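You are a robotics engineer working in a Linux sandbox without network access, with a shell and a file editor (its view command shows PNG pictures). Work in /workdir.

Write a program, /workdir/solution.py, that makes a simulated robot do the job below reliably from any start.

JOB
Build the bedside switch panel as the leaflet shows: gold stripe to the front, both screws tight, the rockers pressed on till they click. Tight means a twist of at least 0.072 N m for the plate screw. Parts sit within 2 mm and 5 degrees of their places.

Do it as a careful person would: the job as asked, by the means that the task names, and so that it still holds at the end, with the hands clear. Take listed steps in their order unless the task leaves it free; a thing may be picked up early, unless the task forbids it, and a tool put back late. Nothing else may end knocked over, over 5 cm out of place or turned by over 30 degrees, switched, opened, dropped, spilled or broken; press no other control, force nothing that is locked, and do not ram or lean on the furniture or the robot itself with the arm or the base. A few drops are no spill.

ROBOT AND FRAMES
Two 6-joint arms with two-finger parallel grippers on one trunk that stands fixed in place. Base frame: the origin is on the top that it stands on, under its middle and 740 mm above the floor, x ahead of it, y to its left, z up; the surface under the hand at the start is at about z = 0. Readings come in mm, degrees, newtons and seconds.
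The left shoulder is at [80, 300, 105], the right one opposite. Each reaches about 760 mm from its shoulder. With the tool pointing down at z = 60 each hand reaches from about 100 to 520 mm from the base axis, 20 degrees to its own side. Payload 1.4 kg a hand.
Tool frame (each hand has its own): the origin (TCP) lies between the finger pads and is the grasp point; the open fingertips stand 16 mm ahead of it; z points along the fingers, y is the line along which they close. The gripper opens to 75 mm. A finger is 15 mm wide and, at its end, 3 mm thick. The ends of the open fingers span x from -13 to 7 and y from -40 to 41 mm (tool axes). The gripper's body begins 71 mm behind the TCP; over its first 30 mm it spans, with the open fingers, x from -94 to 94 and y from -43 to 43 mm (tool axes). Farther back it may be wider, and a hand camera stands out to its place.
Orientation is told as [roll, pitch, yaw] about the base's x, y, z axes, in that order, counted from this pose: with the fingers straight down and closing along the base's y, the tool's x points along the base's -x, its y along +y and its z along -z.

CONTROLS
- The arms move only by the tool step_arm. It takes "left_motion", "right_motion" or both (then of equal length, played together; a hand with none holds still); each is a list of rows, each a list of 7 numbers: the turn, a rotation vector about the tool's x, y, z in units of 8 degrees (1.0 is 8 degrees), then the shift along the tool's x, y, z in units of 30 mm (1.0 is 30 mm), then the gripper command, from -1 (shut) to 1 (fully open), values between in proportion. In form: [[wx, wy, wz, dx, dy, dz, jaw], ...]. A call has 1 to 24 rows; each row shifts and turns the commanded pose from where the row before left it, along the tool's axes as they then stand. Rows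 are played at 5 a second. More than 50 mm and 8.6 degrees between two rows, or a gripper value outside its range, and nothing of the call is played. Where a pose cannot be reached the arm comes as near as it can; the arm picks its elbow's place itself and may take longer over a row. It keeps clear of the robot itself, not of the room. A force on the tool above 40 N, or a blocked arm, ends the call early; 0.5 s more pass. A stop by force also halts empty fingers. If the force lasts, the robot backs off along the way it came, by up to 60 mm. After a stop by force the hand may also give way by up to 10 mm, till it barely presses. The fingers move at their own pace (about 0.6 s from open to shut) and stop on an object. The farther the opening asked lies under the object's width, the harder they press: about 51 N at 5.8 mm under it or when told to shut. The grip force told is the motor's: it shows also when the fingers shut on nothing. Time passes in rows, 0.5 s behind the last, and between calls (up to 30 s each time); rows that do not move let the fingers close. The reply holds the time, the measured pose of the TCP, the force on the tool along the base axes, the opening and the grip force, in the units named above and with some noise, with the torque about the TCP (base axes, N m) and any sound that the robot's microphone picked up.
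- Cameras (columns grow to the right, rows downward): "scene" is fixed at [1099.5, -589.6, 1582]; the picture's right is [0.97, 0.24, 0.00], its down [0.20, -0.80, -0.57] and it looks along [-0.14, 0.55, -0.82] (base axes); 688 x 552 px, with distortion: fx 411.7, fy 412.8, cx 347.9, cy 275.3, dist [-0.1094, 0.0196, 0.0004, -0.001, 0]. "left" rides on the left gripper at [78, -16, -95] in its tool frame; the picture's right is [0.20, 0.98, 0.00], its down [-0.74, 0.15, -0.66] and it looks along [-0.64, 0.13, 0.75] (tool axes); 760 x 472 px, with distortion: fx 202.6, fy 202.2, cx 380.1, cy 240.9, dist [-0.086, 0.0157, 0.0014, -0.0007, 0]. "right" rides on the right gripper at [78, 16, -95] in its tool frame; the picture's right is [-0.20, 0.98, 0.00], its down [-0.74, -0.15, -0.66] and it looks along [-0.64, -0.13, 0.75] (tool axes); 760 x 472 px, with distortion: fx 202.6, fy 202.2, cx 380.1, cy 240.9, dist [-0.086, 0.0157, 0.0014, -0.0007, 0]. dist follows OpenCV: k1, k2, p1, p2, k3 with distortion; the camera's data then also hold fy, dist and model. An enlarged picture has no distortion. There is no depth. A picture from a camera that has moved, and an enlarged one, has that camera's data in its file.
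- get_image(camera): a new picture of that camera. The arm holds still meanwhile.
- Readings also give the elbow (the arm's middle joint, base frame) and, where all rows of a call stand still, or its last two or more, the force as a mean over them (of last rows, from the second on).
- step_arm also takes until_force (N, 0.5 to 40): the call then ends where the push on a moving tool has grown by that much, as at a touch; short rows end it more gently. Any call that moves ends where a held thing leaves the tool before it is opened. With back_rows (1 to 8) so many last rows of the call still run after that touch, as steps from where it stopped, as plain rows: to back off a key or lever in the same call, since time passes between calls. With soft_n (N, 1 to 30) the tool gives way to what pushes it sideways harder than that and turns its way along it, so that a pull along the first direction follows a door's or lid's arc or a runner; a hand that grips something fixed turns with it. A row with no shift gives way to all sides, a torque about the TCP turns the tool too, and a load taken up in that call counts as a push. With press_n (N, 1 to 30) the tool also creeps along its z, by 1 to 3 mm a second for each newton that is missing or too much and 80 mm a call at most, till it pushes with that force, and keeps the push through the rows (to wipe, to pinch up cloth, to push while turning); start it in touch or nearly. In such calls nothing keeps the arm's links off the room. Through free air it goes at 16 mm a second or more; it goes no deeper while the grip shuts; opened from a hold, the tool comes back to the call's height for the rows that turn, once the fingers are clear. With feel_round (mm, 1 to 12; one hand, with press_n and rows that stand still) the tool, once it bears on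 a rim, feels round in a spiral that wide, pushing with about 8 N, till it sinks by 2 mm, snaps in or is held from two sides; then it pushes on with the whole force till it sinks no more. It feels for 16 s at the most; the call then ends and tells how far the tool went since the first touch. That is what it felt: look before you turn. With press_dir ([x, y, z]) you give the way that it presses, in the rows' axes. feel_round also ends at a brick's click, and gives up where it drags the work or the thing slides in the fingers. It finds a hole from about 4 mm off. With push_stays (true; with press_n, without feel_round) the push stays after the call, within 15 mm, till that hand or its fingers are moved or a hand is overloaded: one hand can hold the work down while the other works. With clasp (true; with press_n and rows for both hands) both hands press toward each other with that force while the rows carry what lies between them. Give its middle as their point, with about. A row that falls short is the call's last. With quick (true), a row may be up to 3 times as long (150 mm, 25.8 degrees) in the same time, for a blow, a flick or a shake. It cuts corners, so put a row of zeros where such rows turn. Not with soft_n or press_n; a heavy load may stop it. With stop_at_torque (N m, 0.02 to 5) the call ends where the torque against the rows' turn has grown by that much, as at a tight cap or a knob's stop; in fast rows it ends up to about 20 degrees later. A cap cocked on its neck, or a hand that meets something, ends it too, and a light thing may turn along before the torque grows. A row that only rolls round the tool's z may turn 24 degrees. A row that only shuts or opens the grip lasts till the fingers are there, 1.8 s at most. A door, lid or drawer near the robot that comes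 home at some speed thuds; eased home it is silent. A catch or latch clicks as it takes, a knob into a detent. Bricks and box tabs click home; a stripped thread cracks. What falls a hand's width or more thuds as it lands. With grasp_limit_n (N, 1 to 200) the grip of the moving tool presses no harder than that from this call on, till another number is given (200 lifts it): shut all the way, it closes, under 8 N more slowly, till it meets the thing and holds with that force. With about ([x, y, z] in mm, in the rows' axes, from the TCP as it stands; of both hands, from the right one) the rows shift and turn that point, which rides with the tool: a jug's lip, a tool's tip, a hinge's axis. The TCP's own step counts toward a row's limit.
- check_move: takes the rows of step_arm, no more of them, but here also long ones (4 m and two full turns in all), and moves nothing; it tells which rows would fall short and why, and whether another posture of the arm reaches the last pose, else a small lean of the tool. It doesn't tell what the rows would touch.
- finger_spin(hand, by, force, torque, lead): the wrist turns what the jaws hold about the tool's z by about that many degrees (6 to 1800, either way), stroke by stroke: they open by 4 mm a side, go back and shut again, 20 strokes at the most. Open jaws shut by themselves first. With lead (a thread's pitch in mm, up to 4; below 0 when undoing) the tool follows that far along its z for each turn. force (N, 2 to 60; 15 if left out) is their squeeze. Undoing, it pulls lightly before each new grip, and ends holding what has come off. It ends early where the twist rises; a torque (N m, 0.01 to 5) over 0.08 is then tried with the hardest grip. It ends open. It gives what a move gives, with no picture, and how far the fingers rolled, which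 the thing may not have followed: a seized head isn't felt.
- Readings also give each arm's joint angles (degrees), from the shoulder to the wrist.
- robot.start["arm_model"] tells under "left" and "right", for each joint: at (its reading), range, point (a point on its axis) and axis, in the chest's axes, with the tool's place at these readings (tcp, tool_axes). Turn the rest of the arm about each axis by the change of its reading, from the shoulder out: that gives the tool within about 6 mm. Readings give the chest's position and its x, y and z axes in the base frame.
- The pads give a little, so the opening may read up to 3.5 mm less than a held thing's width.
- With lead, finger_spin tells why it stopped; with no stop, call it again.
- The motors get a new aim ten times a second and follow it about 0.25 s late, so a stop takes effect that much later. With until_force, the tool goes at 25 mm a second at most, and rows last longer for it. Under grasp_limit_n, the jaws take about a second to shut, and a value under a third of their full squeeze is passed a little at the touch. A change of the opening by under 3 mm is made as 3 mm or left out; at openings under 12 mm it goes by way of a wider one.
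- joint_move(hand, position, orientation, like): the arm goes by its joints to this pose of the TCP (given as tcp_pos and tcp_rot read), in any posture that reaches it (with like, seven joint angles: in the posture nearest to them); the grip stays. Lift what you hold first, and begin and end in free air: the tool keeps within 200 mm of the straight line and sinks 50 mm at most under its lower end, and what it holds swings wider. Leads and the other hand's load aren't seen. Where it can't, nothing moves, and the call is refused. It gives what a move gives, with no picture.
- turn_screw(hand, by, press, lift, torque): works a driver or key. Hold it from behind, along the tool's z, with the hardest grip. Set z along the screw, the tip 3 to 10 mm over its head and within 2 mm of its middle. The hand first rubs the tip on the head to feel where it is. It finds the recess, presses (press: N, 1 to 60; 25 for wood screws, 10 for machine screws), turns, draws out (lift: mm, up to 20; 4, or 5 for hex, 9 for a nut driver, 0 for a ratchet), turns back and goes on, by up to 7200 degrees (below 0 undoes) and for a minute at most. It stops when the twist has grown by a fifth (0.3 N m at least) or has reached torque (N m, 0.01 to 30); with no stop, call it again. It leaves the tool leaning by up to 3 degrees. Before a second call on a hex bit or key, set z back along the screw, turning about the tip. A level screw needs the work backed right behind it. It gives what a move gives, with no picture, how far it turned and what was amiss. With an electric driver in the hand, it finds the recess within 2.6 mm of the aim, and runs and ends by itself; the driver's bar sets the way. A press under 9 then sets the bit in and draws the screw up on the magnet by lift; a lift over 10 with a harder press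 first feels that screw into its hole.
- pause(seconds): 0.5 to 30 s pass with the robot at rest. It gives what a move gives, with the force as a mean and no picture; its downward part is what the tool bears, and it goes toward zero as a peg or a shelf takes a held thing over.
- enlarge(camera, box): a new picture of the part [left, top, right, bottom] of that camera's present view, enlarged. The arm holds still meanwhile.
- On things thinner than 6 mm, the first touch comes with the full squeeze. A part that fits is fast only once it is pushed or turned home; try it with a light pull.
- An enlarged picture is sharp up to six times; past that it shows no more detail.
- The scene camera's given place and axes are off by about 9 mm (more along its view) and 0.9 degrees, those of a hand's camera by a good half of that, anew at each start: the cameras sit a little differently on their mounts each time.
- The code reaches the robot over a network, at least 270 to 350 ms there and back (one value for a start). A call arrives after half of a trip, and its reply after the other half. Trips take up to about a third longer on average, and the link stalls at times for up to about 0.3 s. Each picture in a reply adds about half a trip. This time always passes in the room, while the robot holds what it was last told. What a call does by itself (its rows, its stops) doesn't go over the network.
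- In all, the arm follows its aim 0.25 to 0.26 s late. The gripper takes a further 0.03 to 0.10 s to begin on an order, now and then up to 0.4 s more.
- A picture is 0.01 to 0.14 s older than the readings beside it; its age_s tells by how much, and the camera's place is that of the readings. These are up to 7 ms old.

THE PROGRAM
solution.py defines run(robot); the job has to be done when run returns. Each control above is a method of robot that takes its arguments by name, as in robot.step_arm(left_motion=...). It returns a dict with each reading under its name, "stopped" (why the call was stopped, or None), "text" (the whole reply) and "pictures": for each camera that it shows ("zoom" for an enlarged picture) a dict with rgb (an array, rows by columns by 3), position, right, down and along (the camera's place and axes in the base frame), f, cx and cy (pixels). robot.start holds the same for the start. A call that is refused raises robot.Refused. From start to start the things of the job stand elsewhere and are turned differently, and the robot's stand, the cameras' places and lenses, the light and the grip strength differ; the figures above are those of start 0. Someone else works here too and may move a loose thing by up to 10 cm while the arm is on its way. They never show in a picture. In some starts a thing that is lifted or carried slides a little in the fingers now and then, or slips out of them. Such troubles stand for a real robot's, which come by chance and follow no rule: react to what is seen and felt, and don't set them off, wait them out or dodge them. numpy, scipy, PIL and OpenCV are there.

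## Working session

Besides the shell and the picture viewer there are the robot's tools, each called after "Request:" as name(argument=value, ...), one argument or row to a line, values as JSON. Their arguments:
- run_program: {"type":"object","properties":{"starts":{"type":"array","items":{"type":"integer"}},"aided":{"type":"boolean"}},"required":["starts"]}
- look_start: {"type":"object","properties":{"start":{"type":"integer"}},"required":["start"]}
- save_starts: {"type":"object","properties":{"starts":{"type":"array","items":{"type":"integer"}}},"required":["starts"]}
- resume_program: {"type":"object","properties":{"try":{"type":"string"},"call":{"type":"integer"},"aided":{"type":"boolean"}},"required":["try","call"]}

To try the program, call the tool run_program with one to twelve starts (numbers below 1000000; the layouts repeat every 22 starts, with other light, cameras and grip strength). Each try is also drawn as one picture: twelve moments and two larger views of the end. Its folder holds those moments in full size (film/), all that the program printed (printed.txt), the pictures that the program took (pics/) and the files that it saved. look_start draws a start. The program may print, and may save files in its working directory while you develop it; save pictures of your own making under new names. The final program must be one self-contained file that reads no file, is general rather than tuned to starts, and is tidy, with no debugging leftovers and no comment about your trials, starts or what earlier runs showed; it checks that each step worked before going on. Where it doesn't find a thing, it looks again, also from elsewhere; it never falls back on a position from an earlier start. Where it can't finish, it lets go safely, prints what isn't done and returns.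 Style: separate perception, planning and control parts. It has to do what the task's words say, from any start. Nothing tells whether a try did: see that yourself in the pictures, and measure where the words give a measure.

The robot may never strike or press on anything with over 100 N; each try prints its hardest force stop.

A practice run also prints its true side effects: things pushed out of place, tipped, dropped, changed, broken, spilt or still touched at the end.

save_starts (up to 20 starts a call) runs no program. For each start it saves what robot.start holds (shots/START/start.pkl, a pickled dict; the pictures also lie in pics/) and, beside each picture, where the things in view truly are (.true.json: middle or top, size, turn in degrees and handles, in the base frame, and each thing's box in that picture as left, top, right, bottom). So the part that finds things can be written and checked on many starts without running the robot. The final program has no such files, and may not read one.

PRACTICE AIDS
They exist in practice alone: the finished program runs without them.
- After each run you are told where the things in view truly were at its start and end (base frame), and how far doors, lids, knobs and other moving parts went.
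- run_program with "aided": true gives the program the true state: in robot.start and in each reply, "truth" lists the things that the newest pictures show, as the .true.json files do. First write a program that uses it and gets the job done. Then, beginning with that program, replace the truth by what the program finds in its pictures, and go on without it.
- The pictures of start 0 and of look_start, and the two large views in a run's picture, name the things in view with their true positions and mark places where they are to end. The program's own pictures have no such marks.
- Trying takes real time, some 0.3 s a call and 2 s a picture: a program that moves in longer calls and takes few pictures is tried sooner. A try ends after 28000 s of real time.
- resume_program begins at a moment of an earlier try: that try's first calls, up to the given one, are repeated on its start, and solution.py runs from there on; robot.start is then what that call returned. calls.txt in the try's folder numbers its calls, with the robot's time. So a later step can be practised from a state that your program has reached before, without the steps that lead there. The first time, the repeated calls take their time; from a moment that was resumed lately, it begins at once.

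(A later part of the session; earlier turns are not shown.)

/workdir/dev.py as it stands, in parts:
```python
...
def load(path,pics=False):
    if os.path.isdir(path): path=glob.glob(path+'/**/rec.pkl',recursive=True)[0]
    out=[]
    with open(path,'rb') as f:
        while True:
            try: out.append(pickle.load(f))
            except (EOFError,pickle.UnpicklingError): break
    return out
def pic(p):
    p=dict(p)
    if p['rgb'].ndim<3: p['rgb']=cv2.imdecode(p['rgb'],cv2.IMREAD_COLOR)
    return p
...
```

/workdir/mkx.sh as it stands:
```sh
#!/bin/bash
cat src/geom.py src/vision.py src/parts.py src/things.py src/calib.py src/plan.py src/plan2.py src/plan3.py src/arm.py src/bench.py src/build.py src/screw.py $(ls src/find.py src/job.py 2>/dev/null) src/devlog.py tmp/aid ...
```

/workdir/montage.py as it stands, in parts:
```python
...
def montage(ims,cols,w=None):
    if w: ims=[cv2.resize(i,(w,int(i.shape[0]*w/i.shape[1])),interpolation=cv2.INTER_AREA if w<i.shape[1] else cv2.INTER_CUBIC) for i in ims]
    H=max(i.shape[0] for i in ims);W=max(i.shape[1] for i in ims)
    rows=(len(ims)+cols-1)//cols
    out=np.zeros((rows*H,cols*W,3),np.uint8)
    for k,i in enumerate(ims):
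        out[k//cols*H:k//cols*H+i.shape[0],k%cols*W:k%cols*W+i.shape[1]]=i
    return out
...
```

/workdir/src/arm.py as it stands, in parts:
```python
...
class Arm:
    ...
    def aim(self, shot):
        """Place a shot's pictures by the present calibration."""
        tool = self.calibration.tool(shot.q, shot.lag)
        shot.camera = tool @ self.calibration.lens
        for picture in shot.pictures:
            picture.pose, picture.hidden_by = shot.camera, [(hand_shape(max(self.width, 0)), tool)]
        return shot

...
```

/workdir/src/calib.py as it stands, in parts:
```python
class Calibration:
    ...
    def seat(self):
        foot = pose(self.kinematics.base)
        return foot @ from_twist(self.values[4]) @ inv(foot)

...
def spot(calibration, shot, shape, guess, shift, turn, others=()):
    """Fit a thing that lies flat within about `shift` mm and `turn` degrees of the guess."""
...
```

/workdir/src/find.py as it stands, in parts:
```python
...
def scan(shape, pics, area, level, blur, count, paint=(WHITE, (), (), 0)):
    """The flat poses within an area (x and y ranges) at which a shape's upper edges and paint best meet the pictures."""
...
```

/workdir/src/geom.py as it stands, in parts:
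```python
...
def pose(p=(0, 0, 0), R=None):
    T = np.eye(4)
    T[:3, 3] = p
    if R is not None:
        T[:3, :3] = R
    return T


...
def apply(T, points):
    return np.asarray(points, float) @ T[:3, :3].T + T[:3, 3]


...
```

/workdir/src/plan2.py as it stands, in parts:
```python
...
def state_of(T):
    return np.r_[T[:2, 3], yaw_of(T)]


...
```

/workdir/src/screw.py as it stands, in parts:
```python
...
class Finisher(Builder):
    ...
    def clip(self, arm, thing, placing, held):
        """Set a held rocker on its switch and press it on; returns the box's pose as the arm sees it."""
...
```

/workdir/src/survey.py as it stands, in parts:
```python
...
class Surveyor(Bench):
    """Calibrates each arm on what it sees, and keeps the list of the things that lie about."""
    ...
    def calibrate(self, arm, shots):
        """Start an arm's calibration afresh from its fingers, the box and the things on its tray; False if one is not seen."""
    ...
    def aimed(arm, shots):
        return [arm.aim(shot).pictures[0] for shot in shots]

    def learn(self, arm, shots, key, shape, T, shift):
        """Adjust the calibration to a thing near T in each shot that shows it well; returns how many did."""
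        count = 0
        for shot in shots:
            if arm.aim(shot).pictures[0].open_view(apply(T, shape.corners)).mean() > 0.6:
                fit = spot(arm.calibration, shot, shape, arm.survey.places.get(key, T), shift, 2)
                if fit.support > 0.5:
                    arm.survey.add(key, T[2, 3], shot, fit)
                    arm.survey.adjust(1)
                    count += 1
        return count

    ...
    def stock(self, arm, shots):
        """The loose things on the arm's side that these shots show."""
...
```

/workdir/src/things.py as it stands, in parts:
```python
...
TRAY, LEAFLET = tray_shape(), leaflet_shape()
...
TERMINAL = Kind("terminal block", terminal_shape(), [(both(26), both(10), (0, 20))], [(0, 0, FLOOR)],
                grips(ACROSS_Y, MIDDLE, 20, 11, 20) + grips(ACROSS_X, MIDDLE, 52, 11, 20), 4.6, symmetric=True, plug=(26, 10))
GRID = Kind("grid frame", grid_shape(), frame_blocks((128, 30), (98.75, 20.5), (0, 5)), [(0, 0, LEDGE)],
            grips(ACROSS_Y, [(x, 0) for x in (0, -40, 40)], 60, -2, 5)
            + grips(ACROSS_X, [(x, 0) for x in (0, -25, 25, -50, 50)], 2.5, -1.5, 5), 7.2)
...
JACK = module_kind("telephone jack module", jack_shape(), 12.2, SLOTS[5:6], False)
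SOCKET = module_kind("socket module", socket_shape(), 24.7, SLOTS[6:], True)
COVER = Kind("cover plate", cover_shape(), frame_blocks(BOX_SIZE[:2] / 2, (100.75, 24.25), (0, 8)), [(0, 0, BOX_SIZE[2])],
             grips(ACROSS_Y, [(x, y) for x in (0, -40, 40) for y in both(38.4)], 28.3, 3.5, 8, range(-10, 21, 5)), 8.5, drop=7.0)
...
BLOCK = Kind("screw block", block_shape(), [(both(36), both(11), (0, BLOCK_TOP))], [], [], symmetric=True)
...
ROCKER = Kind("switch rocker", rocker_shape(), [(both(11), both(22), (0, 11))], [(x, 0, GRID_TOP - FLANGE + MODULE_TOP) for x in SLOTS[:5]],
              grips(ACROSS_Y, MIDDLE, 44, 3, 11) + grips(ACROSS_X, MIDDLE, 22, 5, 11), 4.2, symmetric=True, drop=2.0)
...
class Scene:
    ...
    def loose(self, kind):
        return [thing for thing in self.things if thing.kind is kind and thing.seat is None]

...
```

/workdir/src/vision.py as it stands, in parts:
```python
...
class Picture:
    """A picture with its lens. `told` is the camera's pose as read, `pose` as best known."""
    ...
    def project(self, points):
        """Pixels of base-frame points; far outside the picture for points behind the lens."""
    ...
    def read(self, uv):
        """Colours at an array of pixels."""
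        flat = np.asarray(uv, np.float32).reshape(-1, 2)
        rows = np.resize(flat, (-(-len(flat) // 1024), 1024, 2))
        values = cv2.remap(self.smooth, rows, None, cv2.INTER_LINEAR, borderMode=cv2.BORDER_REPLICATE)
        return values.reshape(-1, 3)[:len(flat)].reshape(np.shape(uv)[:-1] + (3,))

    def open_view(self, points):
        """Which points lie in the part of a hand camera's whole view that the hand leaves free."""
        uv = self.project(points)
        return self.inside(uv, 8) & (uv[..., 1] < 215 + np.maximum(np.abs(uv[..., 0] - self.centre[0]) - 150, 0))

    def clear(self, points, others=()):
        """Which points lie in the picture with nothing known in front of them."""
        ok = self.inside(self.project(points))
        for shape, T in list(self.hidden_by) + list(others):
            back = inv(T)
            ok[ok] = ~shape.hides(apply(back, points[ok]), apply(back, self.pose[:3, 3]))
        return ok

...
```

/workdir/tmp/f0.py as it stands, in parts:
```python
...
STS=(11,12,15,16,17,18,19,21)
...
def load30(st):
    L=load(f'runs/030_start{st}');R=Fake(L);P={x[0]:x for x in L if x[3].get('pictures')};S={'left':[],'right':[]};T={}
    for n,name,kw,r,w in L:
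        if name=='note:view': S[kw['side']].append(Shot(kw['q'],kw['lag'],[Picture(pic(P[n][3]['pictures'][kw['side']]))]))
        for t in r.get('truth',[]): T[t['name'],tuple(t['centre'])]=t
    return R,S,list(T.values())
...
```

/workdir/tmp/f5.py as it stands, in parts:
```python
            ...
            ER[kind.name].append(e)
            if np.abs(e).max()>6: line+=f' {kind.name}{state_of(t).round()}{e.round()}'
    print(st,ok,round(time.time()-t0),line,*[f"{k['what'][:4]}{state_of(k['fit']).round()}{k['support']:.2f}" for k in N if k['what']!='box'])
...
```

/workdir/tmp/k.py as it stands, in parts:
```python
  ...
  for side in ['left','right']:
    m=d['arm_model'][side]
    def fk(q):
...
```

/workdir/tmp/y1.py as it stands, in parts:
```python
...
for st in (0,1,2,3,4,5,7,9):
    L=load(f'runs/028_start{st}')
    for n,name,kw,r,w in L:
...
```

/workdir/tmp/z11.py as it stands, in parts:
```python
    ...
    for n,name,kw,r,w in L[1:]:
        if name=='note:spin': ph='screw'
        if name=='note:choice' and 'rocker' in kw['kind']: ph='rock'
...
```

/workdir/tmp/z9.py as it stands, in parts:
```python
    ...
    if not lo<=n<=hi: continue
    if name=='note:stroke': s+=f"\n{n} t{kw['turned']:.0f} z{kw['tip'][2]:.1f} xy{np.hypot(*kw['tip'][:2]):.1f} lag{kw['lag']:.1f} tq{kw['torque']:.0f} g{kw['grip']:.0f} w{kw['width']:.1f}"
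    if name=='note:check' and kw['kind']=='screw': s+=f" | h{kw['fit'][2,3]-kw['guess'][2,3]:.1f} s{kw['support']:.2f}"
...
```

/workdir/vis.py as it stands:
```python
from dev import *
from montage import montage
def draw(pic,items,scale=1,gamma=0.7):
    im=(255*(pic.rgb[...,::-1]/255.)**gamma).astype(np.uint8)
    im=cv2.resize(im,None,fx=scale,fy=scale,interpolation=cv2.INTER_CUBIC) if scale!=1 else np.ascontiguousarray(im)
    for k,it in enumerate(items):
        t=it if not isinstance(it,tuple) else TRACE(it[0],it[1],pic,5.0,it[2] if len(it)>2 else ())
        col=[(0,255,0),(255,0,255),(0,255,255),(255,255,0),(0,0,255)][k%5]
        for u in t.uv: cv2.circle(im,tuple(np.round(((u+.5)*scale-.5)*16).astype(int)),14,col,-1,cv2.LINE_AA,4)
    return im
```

```bash
cd /workdir && cat src/devlog.py tmp/aid.py tmp/x0.py tmp/x8.py tmp/base.py dev.py tmp/a1.py
```

```text
import pickle as _pickle, os as _os
class Rec:
    """dev: wraps the robot and records all replies"""
    def __init__(self, robot):
        self._r = robot; self.start = robot.start; self.Refused = robot.Refused; self.n = 0
        self._f = open('rec.pkl', 'wb'); self._save('start', {}, robot.start)
    def _save(self, name, kw, r):
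        d = dict(r)
        if d.get('pictures'):
            d['pictures'] = {c: {k: (cv2.imencode('.png', v, [cv2.IMWRITE_PNG_COMPRESSION, 1])[1] if k == 'rgb' else v) for k, v in p.items()} for c, p in d['pictures'].items()}
        _pickle.dump((self.n, name, kw, d, time.time()), self._f); self._f.flush()
    def note(self, what, **kw):
        _pickle.dump((self.n, 'note:' + what, kw, {}, time.time()), self._f); self._f.flush()
    def __getattr__(self, name):
        def call(**kw):
            self.n += 1
            r = self._last = getattr(self._r, name)(**kw)
            self._save(name, kw, r)
            return r
        return call
class _P(_pickle.Pickler):
    def persistent_id(self,o):
        if isinstance(o,Rec): return ('robot',)
        if isinstance(o,Kind): return ('kind',[k for k,v in globals().items() if v is o and k.isupper()][0])
        if isinstance(o,Grip):
            for k,v in globals().items():
                if isinstance(v,Kind) and k.isupper() and o in v.grips: return ('grip',k,v.grips.index(o))
        if isinstance(o,type) and globals().get(o.__name__) is o: return ('class',o.__name__)
def checkpoint(robot,*state):
    with open(f'ck_{robot.n}.pkl','wb') as f: _P(f).dump(state)
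def restore(robot,data):
    import io
    class U(_pickle.Unpickler):
        def persistent_load(self,p):
            return robot if p[0]=='robot' else globals()[p[1]].grips[p[2]] if p[0]=='grip' else globals()[p[1]]
    return U(io.BytesIO(data)).load()

KINDS={k.name:k for k in (TERMINAL,GRID,SWITCH,JACK,SOCKET,COVER,ROCKER,SCREW,BLOCK)}
def tpose(t): return flat_pose(t['centre'][0],t['centre'][1],t['foot_top_z'][0],t['yaw'])
def aided_scene(truth,leaflet):
    s=Scene();s.leaflet=leaflet
    for t in truth:
        if t['name']=='wall box': s.box=tpose(t)
        elif t['name'] in KINDS: s.things.append(Thing(KINDS[t['name']],tpose(t)))
    g=[t for t in s.things if t.kind is GRID][0].pose
    dy=-50 if g[1,3]<-345 else 0
    s.trays=[flat_pose(475.5,315+dy,0,90),g@pose((0,36.5,-14))]
    s.things+=[Thing(SCREW,flat_pose(376,y+dy,4,0)) for y in (327,369)]+[Thing(BLOCK,flat_pose(376,348+dy,4,90))]
    s.fixtures=[(pose((372,422+dy,0)),both(17),both(17),(0,47)),(pose((372,422+dy,0)),both(12),both(12),(0,137)),(pose((250,560,0)),both(150),both(95),(0,80))]
    return s
def stations(yard):
    return dict(R0=Station(yard,0,{1:(7,6),2:(14,10)}),L0=Station(yard,0,{0:(12,9),2:(20,14)}),L1=Station(yard,0,{0:(12,9),2:(50,14)}),M90=Station(yard,90,{2:(26,12),1:(30,15)}))

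def tool(p,yaw=0,lean=0,swing=0):
    return pose(p,rot('z',yaw)@rot('y',-lean)@rot('x',swing)@DOWN)
def quick_cal(b,a,TR):
    side=a.side;sg=a.kinematics.sign;c=a.calibration;a.resume();ob=b.scene.obstacles();b.use(a)
    p=a.tool[:3,3];a.glide(tool((p[0]+20,p[1],190),0,15),30);S=[]
    for T in (tool((430,sg*300,220),0,25),tool((430,sg*260,200),-sg*40,20),pose((470,sg*250,200),rot('y',-20)@rot('z',-sg*100)@DOWN),pose((490,sg*200,200),rot('z',-sg*20)@rot('y',-20)@rot('x',-sg*20)@rot('z',-sg*100)@DOWN)):
        a.travel(T,ob);S.append(a.look(None))
    for o in S: o.pictures[0].pose=c.lens;o.pictures[0].hidden_by=[]
    f=locate(hand_shape(75),np.eye(4),[o.pictures[0] for o in S],lattice(x=(9,3),y=(9,1.5),z=(9,3)),1.5,[5,5,5,.7,.7,.7])
    a.survey.add_fingers(c.lens,f);a.survey.adjust()
    SH={'wall box':box_shape(),'grid frame':grid_shape(),'cover plate':cover_shape()}
    todo=[(0,'grid frame'),(1,'grid frame'),(1,'cover plate'),(0,'cover plate'),(2,'cover plate'),(2,'grid frame'),(3,'wall box'),(0,'wall box'),(1,'wall box')] if side=='right' else [(3,'wall box'),(0,'wall box'),(1,'wall box'),(2,'wall box')]
    for j,(i,name) in enumerate(todo):
        o=a.aim(S[i]);T=a.survey.places.get(name,TR[name])
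        sd=np.sqrt(np.diag(c.doubt(o.q,o.lag,T[:3,3])))
        off=lattice(x=(27,3),y=(27,3),z=(16,4),yaw=(4,2),roll=(3,3),pitch=(3,3)) if j==0 else lattice(x=(15,2.5),y=(15,2.5),z=(6,3),yaw=(3,1.5))
        f=locate(SH[name],T,o.pictures,off,2.5,[20]*3+[5]*3 if j==0 else np.maximum(sd*2,[8,8,2,.5,.5,2]))
        if f.support>.45 and f.amount>25: a.survey.add(name,TR[name][2,3],o,f);a.survey.adjust()
    return [a.aim(o).pictures[0] for o in S]
def aided_start(robot,cls):
    b=cls(robot);TR={t['name']:tpose(t) for t in robot.start['truth']}
    b.scene=aided_scene(robot.start['truth'],flat_pose(305,0,0,90))
    P=quick_cal(b,b.left,TR)+quick_cal(b,b.right,TR)
    f=locate(leaflet_shape(),flat_pose(305,0,0,90),P,lattice(x=(20,4),y=(60,4),yaw=(6,1.5)),3,[50,50,.3,.1,.1,5])
    b.scene.leaflet=flat_pose(*f.pose[:2,3],0,yaw_of(f.pose));print('leaflet',state_of(f.pose).round(),round(f.support,2))
    b.yard=Yard(b.scene,b.arms)
    return b
def refind(b,arm):
    sc=b.scene;seen={}
    arm.resume()
    for pts in ([(x,arm.kinematics.sign*y,10) for x in(380,600) for y in(200,450)],apply(sc.box,BOX.corners)):
        b.face(arm,np.array(pts,float),(300,360));arm.look(None)
        for t in b.robot._last['truth']: seen[t['name'],tuple(t['centre'])]=t
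    for t in seen.values():
        if t['name']=='wall box' and np.linalg.norm(tpose(t)[:2,3]-sc.box[:2,3])>8: sc.box=tpose(t);b.box_moves+=1;print(' box moved')
    for kind in (TERMINAL,GRID,SWITCH,JACK,SOCKET,COVER,ROCKER):
        ts=[t for t in seen.values() if t['name']==kind.name]
        known=[t for t in sc.things if t.kind is kind]
        near=lambda t,k:np.linalg.norm(tpose(t)[:3,3]-sc.pose_of(k)[:3,3])<6 and abs(wrap(t['yaw']-yaw_of(sc.pose_of(k)),180))<8
        new=[t for t in ts if not any(near(t,k) for k in known)];lost=[k for k in sc.loose(kind) if not any(near(t,k) for t in ts)]
        for t,k in zip(new,lost): print(' moved',kind.name,state_of(k.pose).round(),'->',t['centre'],t['yaw'],t.get('tilt'));k.pose=tpose(t);k.key=object()
def fit_one(b,arm,kind,seat):
    sc=b.scene;thing=min(sc.loose(kind),key=lambda t:t.pose[1,3])
    if kind is SCREW: return b.fit_screw(arm,thing,seat)
    for sc.give in (0,4,8,12):
        if Handling(sc,arm,thing).choose(seat,sc.box)[1]: break
    if sc.give: print(' give',sc.give)
    placing,held=b.fetch(arm,thing,seat)
    try: box=b.clip(arm,thing,placing,held) if kind is ROCKER else b.insert(arm,thing,placing,held)[0]
    except Trouble:
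        if arm.width>placing.grip.width-6 and arm.opening==0:
            arm.glide(b.above(arm,arm.tool,25));arm.resume();b.set_down(arm,thing,held,placing.grip,thing.pose)
        raise
    thing.seat=placing.seat;b.release(arm,min(placing.grip.width+(4 if placing.short else 8),75));check(b,arm,thing,box)
def run(robot):
    robot=Rec(robot);b=aided_start(robot,Finisher);ST=stations(b.yard);sc=b.scene;L,R=b.left,b.right
    steps=[(TERMINAL,0,'R0',R),(GRID,0,'R0',R)]+[(SWITCH,i,'L0',L) for i in range(5)]+[(JACK,0,'L0',L),(SOCKET,0,'L0',L),(COVER,0,'M90',R),(SCREW,1,'M90',L),(SCREW,0,'L1',L)]+[(ROCKER,i,'L1',L) for i in range(5)]
    at=None;log=''
    for kind,i,station,arm in steps:
        for attempt in range(4):
            try:
                if at!=station:
                    sc.give=0;b.move_box(ST[station]);at=station
                if b.active is not arm: b.use(arm);b.see_box(arm,8,4)
                fit_one(b,arm,kind,kind.seats[i]);log+=f'{kind.name[:2]}{robot.n} ';break
            except Trouble as e:
                print(robot.n,kind.name,i,'!',e)
                try:
                    a=b.active;a.load=NO_LOAD;a.fingers(min(max(a.width,0)+12,75));a.glide(b.above(a,a.tool,30));refind(b,a)
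                except Trouble as e: print(' !!',e)
        else:
            if kind in(GRID,COVER): break
    print(log,robot._last.get('time_s'))
    b.park(b.active)
import sys,pickle,json,os
for f in os.environ.get('SRC','geom vision parts things calib plan').split(): exec(compile(open(f'src/{f}.py').read(),f'src/{f}.py','exec'))
from dev import *
import vis; vis.TRACE=Trace
from vis import draw,montage
exec(open('tmp/aid.py').read())
LF=pickle.load(open('data/leaf.pkl','rb'))
def truth(st):
    T={}
    for c in ('scene','left','right'):
        for t in json.load(open(f'shots/{st}/pics/000_{c}.true.json'))['things']: T[t['name'],tuple(t['centre'])]=t
    return list(T.values())
def scene_of(st): return aided_scene(truth(st),LF[int(st)%10])
import pickle,glob,cv2,numpy as np,os
np.set_printoptions(precision=2,suppress=True,linewidth=190)
def load(path,pics=False):
    if os.path.isdir(path): path=glob.glob(path+'/**/rec.pkl',recursive=True)[0]
    out=[]
    with open(path,'rb') as f:
        while True:
            try: out.append(pickle.load(f))
            except (EOFError,pickle.UnpicklingError): break
    return out
def pic(p):
    p=dict(p)
    if p['rgb'].ndim<3: p['rgb']=cv2.imdecode(p['rgb'],cv2.IMREAD_COLOR)
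    return p
def save(name,rgb): cv2.imwrite(name,rgb[...,::-1])
def head(path):
    return open(path).read().split("\nif __name__")[0]
import sys,os
os.environ['SRC']='geom vision parts things calib plan plan2 plan3'
exec(open('tmp/base.py').read())
L=load(sys.argv[1]);lo=int(sys.argv[2]) if len(sys.argv)>2 else 0;hi=int(sys.argv[3]) if len(sys.argv)>3 else 99999
only=sys.argv[4].split(',') if len(sys.argv)>4 else None
f=lambda v:' '.join(f'{x:.1f}' for x in v)
for n,name,kw,r,w in L:
    if not lo<=n<=hi: continue
    if name.startswith('note:'):
        name=name[5:]
        if only and name not in only: continue
        if 'fit' in kw and 'guess' in kw: print(n,name,kw.get('kind','')[:10],'|',f(difference(kw['fit'],kw['guess'])),'| sup',round(kw['support'],2),round(kw['amount']))
        elif name=='choice': print(n,name,kw['kind'],f(kw['grip'][:2]),kw['grip'][2],kw['grip'][3],kw['first'],kw['staging'] is not None and state_of(kw['staging']).round())
        elif name=='insert': print(n,name,kw['short'],' > '.join(f(v if i==0 else v[:3]) for i,v in enumerate(kw['log'])))
        elif name not in('push','drag'): print(n,name,{k:(np.round(v,1).tolist() if isinstance(v,(np.ndarray,float)) else v) for k,v in kw.items()})
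    elif 'text' in r and n:
        t=[l for l in r['text'].split('\n') if not l.startswith(('left','right','chest','time','truth','stops so far')) and l.strip()]
        if t and name not in('enlarge','get_image'): print(n,name,' / '.join(t)[:300])
```

```bash
cd /workdir && sed -i 's#\$(ls src/find.py src/job.py 2>/dev/null)#src/find.py src/survey.py $(ls src/job.py 2>/dev/null)#' mkx.sh && cat > tmp/f6.py <<'E'
exec(open('tmp/f0.py').read())
for st in STS[:3]:
    R,S,T=load30(st);N=[];R.note=lambda w,**k:N.append(k) if w=='find' else 0
    b=Surveyor(R)
    a=b.left
    ok=b.calibrate(a,S['left'])
    print(st,ok,[(k['what'],state_of(k['fit']).round(),round(k['support'],2)) for k in N])
    shots=S['left']
    tray = scan(TRAY, b.aimed(a, shots), ((400, 560), a.kinematics.sign * np.array([200, 440])), 0, 5, 1)[0]
    print(state_of(tray),[a.aim(s).pictures[0].open_view(apply(tray,TRAY.corners)).mean() for s in shots])
    for s in shots:
        f=spot(a.calibration,s,TRAY,tray,6,2);print(round(f.support,2),round(f.amount),end='; ')
E
./py tmp/f6.py 2>&1 | tail -20
```

```text
11 False [('box', array([484.,   7.,  89.]), np.float64(0.71))]
[470.   310.    88.92] [np.float64(0.5), np.float64(0.75), np.float64(0.25), np.float64(0.5)]
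0.75 106; 0.69 117; 0.79 81; 0.72 120; 12 False [('box', array([512.,  12., -81.]), np.float64(0.66))]
[475.   320.   -88.28] [np.float64(0.5), np.float64(0.5), np.float64(0.25), np.float64(0.5)]
0.68 80; 0.62 125; 0.71 84; 0.67 117; 15 False [('box', array([517.,   0.,  23.]), np.float64(0.69))]
[475.   325.   -86.56] [np.float64(0.5), np.float64(0.5), np.float64(0.25), np.float64(0.5)]
0.69 106; 0.63 127; 0.75 83; 0.65 123; 
```

```bash
cd /workdir && sed -i 's/open_view(apply(T, shape.corners)).mean() > 0.6:/open_view(apply(T, shape.corners)).mean() > 0.45:/' src/survey.py && sed -i "s/if np.abs(e).max()>6: line+=/if np.abs(e).max()>6 and len(line)<200: line+=/" tmp/f5.py && time ./py tmp/f5.py 2>&1 | tail -30 | cut -c1-420
```

```text
11 [np.True_, np.True_] 15  tray[474. 315.  90.]0.71 leaf[296.  36.  92.]0.76 tray[ 475. -295.   88.]0.63 leaf[298.  36.  92.]0.70
12 [np.True_, np.True_] 14  tray[477. 315.  89.]0.66 leaf[299.   2.  92.]0.66 tray[ 481. -298.   81.]0.68 leaf[303.  -1.  91.]0.66
15 [np.True_, np.True_] 15  tray[475. 315.  89.]0.72 leaf[302.   1.  90.]0.75 tray[ 477. -303.   82.]0.62 leaf[310.   2.  89.]0.58
16 [np.True_, np.True_] 15  tray[475. 315.  90.]0.74 leaf[304.   1.  90.]0.74 tray[ 474. -332.   97.]0.67 leaf[307.  -0.  90.]0.79
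17 [np.True_, np.True_] 15  tray[474. 266.  90.]0.69 leaf[302. -34.  93.]0.72 tray[ 483. -338.   86.]0.60 leaf[307. -35.  93.]0.51
18 [np.True_, np.True_] 14  tray[476. 315.  89.]0.68 leaf[303.   1.  90.]0.62 tray[ 471. -314.   84.]0.59 leaf[305.  -2.  90.]0.73
19 [np.True_, np.True_] 14  terminal block[ 574. -299.   92.][-0. -7. -1.] tray[476. 315.  90.]0.69 leaf[310. -45.  92.]0.72 tray[ 470. -306.   91.]0.55 leaf[317. -45.  91.]0.52
21 [np.True_, np.True_] 14  tray[475. 316.  90.]0.68 leaf[304.   3.  90.]0.58 tray[ 469. -345.   94.]0.68 leaf[306.  -1.  90.]0.74
switch modul true [np.float64(0.47), np.float64(0.47), np.float64(0.47)] false [np.float64(0.3), np.float64(0.3), np.float64(0.3)] err [ 0.6 -0.9 -0.1] [4.  3.8 3.8]
telephone ja true [np.float64(0.49), np.float64(0.49), np.float64(0.49)] false [np.float64(0.46), np.float64(0.46), np.float64(0.47)] err [-1.4 -0.2 -0.8] [2.2 1.5 1.3]
socket modul true [np.float64(0.55), np.float64(0.56), np.float64(0.57)] false [np.float64(0.5), np.float64(0.5), np.float64(0.51)] err [-1.2 -0.5 -0.7] [2.  1.  1.1]
switch rocke true [np.float64(0.5), np.float64(0.56), np.float64(0.57)] false [np.float64(0.49), np.float64(0.5), np.float64(0.53)] err [-0.2 -0.4 -0.3] [2.3 1.9 4.6]
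terminal blo true [np.float64(0.5), np.float64(0.51), np.float64(0.55)] false [np.float64(0.12), np.float64(0.17), np.float64(0.38)] err [1.1 0.1 0.5] [2.4 7.1 1. ]
grid frame true [np.float64(0.48), np.float64(0.51), np.float64(0.52)] false [np.float64(0.54), np.float64(0.54), np.float64(0.54)] err [ 1.  -0.4  0.4] [2.1 5.4 1.6]
cover plate true [np.float64(0.48), np.float64(0.5), np.float64(0.54)] false [np.float64(0.53), np.float64(0.54), np.float64(0.56)] err [ 0.6 -0.4  0.4] [1.  2.6 1.5]
screw block true [np.float64(0.61), np.float64(0.62), np.float64(0.63)] false [np.float64(0.4), np.float64(0.42), np.float64(0.43)] err [-0.7  0.9 -0.5] [2.1 2.1 1.1]
screwdriver true [np.float64(0.41), np.float64(0.45), np.float64(0.48)] false [np.float64(0.3)] err [-1.4  0.1 -0.5] [3.8 1.5 3.4]
real	1m56.844s
user	2m21.888s
sys	0m0.867s
```

```bash
cd /workdir && cat > tmp/f7.py <<'E'
exec(open('tmp/f0.py').read())
import collections
OUT={}
for st in STS:
    R,S,T=load30(st)
    b=Surveyor(R);line=''
    for a in b.arms:
        assert b.calibrate(a,S[a.side])
    MERITS.clear()
    for a in b.arms: b.stock(a,S[a.side])
    OUT[st]=[(a.calibration.values,a.calibration.covariance) for a in b.arms],b.scene.box,b.scene.trays,b.leaflets,[(t.kind.name,t.pose) for t in b.scene.things]
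    for kind in (JACK,SOCKET,ROCKER,GRID,COVER,BLOCK,TERMINAL):
        F=b.scene.loose(kind);ms=[(m,f,oc,min(np.linalg.norm(f.pose[:2,3]-t.pose[:2,3]) for t in F)) for k,m,f,oc in MERITS if k is kind]
        tr=min(max(m for m,f,oc,d in ms if np.linalg.norm(f.pose[:2,3]-t.pose[:2,3])<1) for t in F)
        fa=[x for x in ms if x[3]>10]
        if fa:
            m,f,oc,d=max(fa,key=lambda x:x[0])
            if tr-m<0.15: line+=f' | {kind.name[:4]} {tr:.2f}/{m:.2f} {state_of(f.pose).round().astype(int)} d{d:.0f} c{oc:.2f} a{f.amount:.0f}'
    print(st,line)
pickle.dump(OUT,open('data/cal30.pkl','wb'))
E
./py tmp/f7.py 2>&1 | tail -30 | cut -c1-420
```

```text
11  | grid 0.62/0.54 [ 513 -320   88] d25 c0.08 a844
12  | sock 0.59/0.45 [265  69 -88] d242 c0.10 a132 | swit 0.50/0.46 [254  44 -80] d287 c0.12 a36 | grid 0.63/0.54 [ 516 -328   82] d25 c0.06 a886 | cove 0.70/0.56 [ 403 -320   82] d34 c0.10 a716
15  | tele 0.54/0.46 [268 124 -77] d154 c0.09 a79 | sock 0.61/0.50 [268  85 -80] d226 c0.08 a134 | swit 0.64/0.49 [295  57  -2] d244 c0.12 a37 | grid 0.59/0.51 [ 513 -333   82] d25 c0.04 a848
16  | sock 0.59/0.49 [271  68  91] d238 c0.09 a123 | grid 0.60/0.54 [ 516 -352  -84] d25 c0.06 a847 | cove 0.55/0.42 [ 405 -373  -84] d34 c0.01 a664
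17  | sock 0.63/0.48 [263  45 -75] d222 c0.09 a114 | grid 0.59/0.51 [ 521 -365   86] d25 c0.07 a850
18  | tele 0.54/0.47 [269 120 -82] d156 c0.12 a90 | sock 0.58/0.48 [269 105  91] d209 c0.09 a132 | grid 0.58/0.50 [ 508 -341   84] d25 c0.06 a852 | cove 0.66/0.52 [ 395 -340   85] d34 c0.02 a705
19  | sock 0.58/0.46 [273  55 -79] d249 c0.03 a121 | grid 0.58/0.50 [ 509 -331  -90] d25 c0.10 a946 | cove 0.64/0.51 [ 397 -342   90] d34 c0.02 a708
21  | sock 0.62/0.49 [270  87 -84] d224 c0.04 a138 | grid 0.57/0.53 [ 511 -366  -85] d25 c0.10 a830 | cove 0.54/0.42 [ 399 -384  -86] d34 c0.07 a648
```

```bash
cd /workdir && cat tmp/y1.py | head -30; cat > tmp/q1.py <<'E'
from dev import *
import collections,re
C=collections.Counter()
for st in (0,1,2,3,4,5,7,9):
    for n,name,kw,r,w in load(f'runs/028_start{st}'):
        if 'text' in r and n and name not in('enlarge','get_image'):
            t=[l for l in r['text'].split('\n') if not l.startswith(('left','right','chest','time','truth','stops so far')) and l.strip()]
            for l in t: C[name,re.sub(r'[-\d.]+','#',l)[:230],str(r.get('stopped'))[:12]]+=1
    if st==0: 
        r=load(f'runs/028_start{st}')[0][3];print([j['range'] for j in r['arm_model']['left']['joints']] if 'joints' in r['arm_model']['left'] else r['arm_model']['left'].keys())
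for k,v in C.most_common(25): print(v,k)
E
./py tmp/q1.py
```

```text
import sys,os
os.environ['SRC']='geom vision parts things calib plan plan2 plan3'
exec(open('tmp/base.py').read())
import collections,re
C=collections.Counter()
for st in (0,1,2,3,4,5,7,9):
    L=load(f'runs/028_start{st}')
    for n,name,kw,r,w in L:
        if 'text' in r and n and name not in('enlarge','get_image'):
            for l in r['text'].split('\n'):
                if not l.startswith(('left_','right_','chest','time','truth','stops so far')) and l.strip():
                    C[name,re.sub(r'[-\d.]+','#',l)[:230],re.sub(r'[-\d.]+','#',str(r.get('stopped')))[:40]]+=1
for k,v in C.most_common(): print(v,k)
dict_keys(['at', 'range', 'point', 'axis', 'slides', 'tcp', 'tool_axes'])
28 ('step_arm', 'the left upper arm leant on something, up to # N', 'None')
24 ('step_arm', 'the right upper arm leant on something, up to # N', 'None')
23 ('step_arm', 'stopped in row # (left hand): the torque grew by the amount asked; the commanded pose is now the measured one', 'stopped in r')
17 ('step_arm', 'heard: snap', 'None')
10 ('step_arm', 'stopped in row # (left hand): the arm was blocked; the commanded pose is now the measured one', 'stopped in r')
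2 ('step_arm', 'heard: snap', 'stopped in r')
2 ('step_arm', 'stopped in row # (left hand): the held thing left the tool; the commanded pose is now the measured one', 'stopped in r')
1 ('step_arm', 'stopped in row # (left hand): the force on the tool passed its limit at # N (the readings are from after the stop); the commanded pose is now the measured one', 'stopped in r')
1 ('step_arm', 'stopped in row # (left hand): the arm was blocked (hand on something outside); the commanded pose is now the measured one', 'stopped in r')
```

```bash
cd /workdir && cat > tmp/q1.py <<'E'
from dev import *
import collections,re
C=collections.Counter()
for st in (0,1,2,3,4,5,7,9):
    L=load(f'runs/028_start{st}');out=[]
    for n,name,kw,r,w in L:
        if 'text' in r and n and name not in('enlarge','get_image'):
            for l in r['text'].split('\n'):
                if 'reach' in l or 'short' in l: C[re.sub(r'[-\d.]+','#',l)[:300],str(r.get('stopped'))[:12]]+=1
                if 'leant' in l: out.append(f"{n}{l[4]}{re.findall(r'[0-9.]+',l)[-1]}")
    print(st,*out)
    if st==0: print(L[0][3]['arm_model']['left']['range'])
for k,v in C.most_common(25): print(v,k)
E
./py tmp/q1.py; for s in 0 1 2 3 4 5 7 9; do cat runs/028_start$s/printed.txt | tail -n 3 | cut -c1-200 | grep -v '!'; done
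```

```text
0 154r9 155r6 156r6 157r6 158r6 447r8 449r7 452r4 454r5
[[-148.0, 173.0], [-88.0, 118.0], [0.0, 0.0], [2.0, 175.0], [-88.0, 88.0], [2.0, 178.0], [-118.0, 118.0]]
1 62r5 63r5 64r5 69r6 82r9 84r8 85r7 86r5 87r7 89r5 90r10 91r8 92r8 93r8 106l10 107l12 108l9 109l9 488l6 498l7 499l6 500l8 501l5 814r6
2 882l13 883l6 884l6 885l6 886l8 887l10 888l6 889l9 891l7 892l6 893l6 894l6 895l6 896l6 897l6 898l5 899l4 900l4 901l4
3
4
5
7
9
3 ("left hand out of reach, approached as far as the arm can: row # (row #: the arm can't take that pose from this posture; short by # mm and # degrees)", 'None')
2 ('left hand out of reach, approached as far as the arm can: row # (row #: joint # at its end (# is at the shoulder); short by # mm and # degrees)', 'None')
 give 4
te129 gr149 sw198 sw224 sw264 sw306 sw332 te367 so413 co457 sw673 sw702 sw729 sw776 sw805  None
    sc=b.scene;thing=min(sc.loose(kind),key=lambda t:t.pose[1,3])
                     ~~~^^^^^^^^^^^^^^^^^^^^^^^^^^^^^^^^^^^^^^^^^
ValueError: min() iterable argument is empty
 give 4
te76 gr98 sw154 sw178 sw220 sw258 sw296 te332 so371 co419 sw767 sw803 sw828 sw850 sw902  None
    sc=b.scene;thing=min(sc.loose(kind),key=lambda t:t.pose[1,3])
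                     ~~~^^^^^^^^^^^^^^^^^^^^^^^^^^^^^^^^^^^^^^^^^
ValueError: min() iterable argument is empty
te69 gr98 sw148 sw174 sw212 sw252 sw274 te307 so340 co383 sc558 sw674 sw781 sw825 sw924 sw1094  None
    sc=b.scene;thing=min(sc.loose(kind),key=lambda t:t.pose[1,3])
                     ~~~^^^^^^^^^^^^^^^^^^^^^^^^^^^^^^^^^^^^^^^^^
ValueError: min() iterable argument is empty
 box moved
te100 gr122 sw174 sw215 sw262 sw307 sw353 te377 so416 co463 sw928 sw1035 sw1062 sw1094  None
    sc=b.scene;thing=min(sc.loose(kind),key=lambda t:t.pose[1,3])
                     ~~~^^^^^^^^^^^^^^^^^^^^^^^^^^^^^^^^^^^^^^^^^
ValueError: min() iterable argument is empty
```

```bash
cd /workdir && cat tmp/a2.py; ./py tmp/a1.py runs/028_start5 600 790 | cut -c1-170 | head -70
```

```text
import sys,os
os.environ['SRC']='geom vision parts things calib plan plan2 plan3'
exec(open('tmp/base.py').read())

def overlay(run,ns,cols=3,w=500,out='tmp/m1.png'):
    L=load(run);P={x[0]:x for x in L if x[3].get('pictures')};ims=[]
    for n in ns:
        p=Picture(pic(list(P[n][3]['pictures'].values())[0]));items=[]
        for m,name,kw,r,_ in L:
            if m==n and name.startswith('note:') and 'camera' in kw:
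                p.pose=kw['camera'];p.hidden_by=[(hand_shape(max(kw['width'],0)),kw['tool'])]
                k=KINDS.get(kw.get('kind'))
                if name in('note:sight','note:held','note:check'): items.append((k.shape,kw['fit']))
                elif name=='note:seat':
                    s=Shape().add(BOX.shape)
                    for nm,T in kw['inside']: s.add(KINDS[nm].shape,T)
                    items.append((s,kw['fit']@inv(kw['seat']),[(k.shape,kw['tool']@kw['held'])] if kw.get('held') is not None else []))
                hand=(hand_shape(max(kw['width'],0)),kw['camera']@inv(kw['lens']) if 'lens' in kw else kw['tool'])
        im=draw(p,items,gamma=0.55);cv2.putText(im,str(n),(5,18),0,0.6,(0,255,255),2);ims.append(im)
    cv2.imwrite(out,montage(ims,cols,w))
if __name__=='__main__': overlay(sys.argv[1],[int(a) for a in sys.argv[4:]],int(sys.argv[2]),int(sys.argv[3]))
602 step_arm stopped in row 9 (left hand): the torque grew by the amount asked; the commanded pose is now the measured one
602 stroke {'turned': 142.8, 'tip': [0.4, 0.7, 0.6], 'lag': 0.0, 'torque': -9.0, 'grip': 41.0, 'width': 7.5, 'squeeze': 20.0, 'twist': 10.0}
609 seat screw | 1.3 -0.7 0.2 -0.1 -0.2 0.1 | sup 0.73 258
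609 check screw | -0.5 -0.0 -0.4 0.0 -0.0 0.0 | sup 0.43 30
611 land {'miss': [0.6, 0.8, -0.4]}
611 regrip {'miss': [2.6, -0.3, -0.4]}
614 stroke {'turned': 158.9, 'tip': [-1.3, 4.3, 0.0], 'lag': -1.6, 'torque': 16.0, 'grip': 42.8, 'width': 7.5, 'squeeze': 20.0, 'twist': 10.0}
619 land {'miss': [1.8, 0.8, 0.1]}
621 land {'miss': [0.2, 0.6, -0.7]}
621 regrip {'miss': [-3.3, 4.5, -5.3]}
624 stroke {'turned': 158.8, 'tip': [-1.4, 3.8, -0.1], 'lag': -1.7, 'torque': 16.0, 'grip': 45.5, 'width': 7.5, 'squeeze': 20.0, 'twist': 10.0}
628 seat screw | -0.4 0.3 0.2 0.1 0.1 -0.0 | sup 0.78 267
628 check screw | -0.4 -0.1 0.2 0.0 -0.0 -0.0 | sup 0.34 36
630 land {'miss': [1.9, 0.7, 0.2]}
632 land {'miss': [-0.2, 1.3, -1.9]}
634 land {'miss': [0.2, 0.1, 0.2]}
634 regrip {'miss': [-1.2, 3.1, -3.3]}
637 stroke {'turned': 159.0, 'tip': [-0.5, 3.0, -0.4], 'lag': -1.5, 'torque': 12.0, 'grip': 28.3, 'width': 7.5, 'squeeze': 20.0, 'twist': 10.0}
642 land {'miss': [1.8, 0.6, -1.3]}
644 land {'miss': [-0.6, 1.2, -0.2]}
644 regrip {'miss': [-0.6, 2.0, -4.0]}
647 stroke {'turned': 158.6, 'tip': [-0.3, 2.8, -0.2], 'lag': -1.9, 'torque': 13.0, 'grip': 40.5, 'width': 7.5, 'squeeze': 20.0, 'twist': 10.0}
652 land {'miss': [1.3, 1.1, 0.2]}
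654 land {'miss': [-0.6, 1.6, -2.5]}
656 land {'miss': [1.2, -0.9, 0.3]}
656 regrip {'miss': [-2.3, 3.8, -4.0]}
658 step_arm stopped in row 5 (left hand): the torque grew by the amount asked; the commanded pose is now the measured one
658 stroke {'turned': 13.2, 'tip': [-0.6, -0.6, 0.2], 'lag': 0.0, 'torque': -11.0, 'grip': 35.2, 'width': 7.5, 'squeeze': 20.0, 'twist': 10.0}
664 seat screw | 0.1 -1.1 -0.1 -0.1 -0.1 -0.2 | sup 0.76 259
664 check screw | -0.5 -0.1 0.5 0.0 -0.0 0.0 | sup 0.37 37
664 regrip {'miss': [0.5, -0.3, 0.0]}
667 stroke {'turned': 158.6, 'tip': [-0.2, 2.1, 0.4], 'lag': -2.0, 'torque': 17.0, 'grip': 29.8, 'width': 7.5, 'squeeze': 20.0, 'twist': 10.0}
672 land {'miss': [-0.2, 1.9, -1.9]}
674 land {'miss': [0.1, -0.5, -0.1]}
674 regrip {'miss': [3.4, 0.8, -0.2]}
676 step_arm stopped in row 4 (left hand): the torque grew by the amount asked; the commanded pose is now the measured one
676 stroke {'turned': 10.4, 'tip': [-0.3, 0.5, 0.1], 'lag': 0.0, 'torque': -9.0, 'grip': 41.7, 'width': 7.5, 'squeeze': 20.0, 'twist': 10.0}
682 seat screw | 0.2 1.4 -0.1 0.0 -0.2 0.4 | sup 0.73 272
682 check screw | -0.3 -0.0 -0.9 -0.0 -0.0 0.0 | sup 0.43 30
694 box  | 9.7 -0.8 -0.5 -0.0 0.3 -16.2 | sup 0.73 444
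702 box  | 4.1 -4.4 0.0 -0.2 0.2 -4.2 | sup 0.73 446
711 box  | -1.6 -0.7 -0.5 -0.0 0.1 1.6 | sup 0.73 426
719 box  | 8.1 -8.3 0.0 0.2 0.1 -10.9 | sup 0.74 480
728 box  | 0.7 -2.0 -0.4 -0.1 0.3 0.9 | sup 0.72 463
737 box  | -4.9 14.0 -0.3 0.3 -0.0 -11.5 | sup 0.73 465
747 box  | -0.6 2.3 -0.4 -0.2 0.4 -0.5 | sup 0.72 465
757 box  | 0.8 -11.0 -0.1 0.3 0.1 -2.7 | sup 0.73 488
768 box  | -2.2 1.0 -0.4 -0.2 0.3 -0.5 | sup 0.72 468
777 box  | -3.8 8.8 -0.1 -0.0 0.2 -8.4 | sup 0.73 480
786 box  | -1.0 -5.0 -0.3 0.2 0.3 -0.1 | sup 0.76 478
789 box  | -2.9 1.1 0.3 0.3 -0.1 0.4 | sup 0.75 511
789 spin {'lean': 5, 'first': np.int64(30), 'sweep': 170}
789 screwpick {'yaw': -60, 'room': 9}
```

```bash
cd /workdir && cat > tmp/q2.py <<'E'
import sys,os
os.environ['SRC']='geom vision parts things calib plan plan2 plan3'
exec(open('tmp/base.py').read())
D=[]
for st in (0,1,2,3,4,5,7,9):
    L=load(f'runs/028_start{st}');P={x[0]:x for x in L if x[3].get('pictures')};turn=0;tq=[]
    for n,name,kw,r,_ in L:
        if name=='note:stroke': turn+=kw['turned'];tq.append(kw['torque'])
        if name=='note:spin': turn=0
        if name=='note:seat': seat=kw
        if name=='note:check' and kw['kind']=='screw':
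            D.append(dict(st=st,n=n,pic=list(P[n][3]['pictures'].values())[0],turn=turn,tq=tq,seat=seat['seat'],hole=seat['fit'],**kw));tq=[]
pickle.dump(D,open('data/screwchecks.pkl','wb'));print(len(D))
ims=[]
for d in D[::max(1,len(D)//60)][:60]:
    p=Picture(pic(d['pic']));p.pose=d['camera']
    g=np.linspace(-6,6,120);pts=d['fit'][:3,3]+np.stack([*np.meshgrid(g,-g),np.full((120,120),25.)],-1)
    im=np.clip(255*(p.read(p.project(pts))/255)**0.7,0,255).astype(np.uint8)[...,::-1].copy()
    cv2.putText(im,f"{d['st']}/{d['n']} {d['fit'][2,3]-d['hole'][2,3]:.1f}",(2,10),0,0.35,(0,255,255),1);ims.append(im)
cv2.imwrite('tmp/m1.png',montage(ims,12,120))
E
./py tmp/q2.py
```

```text
90
```

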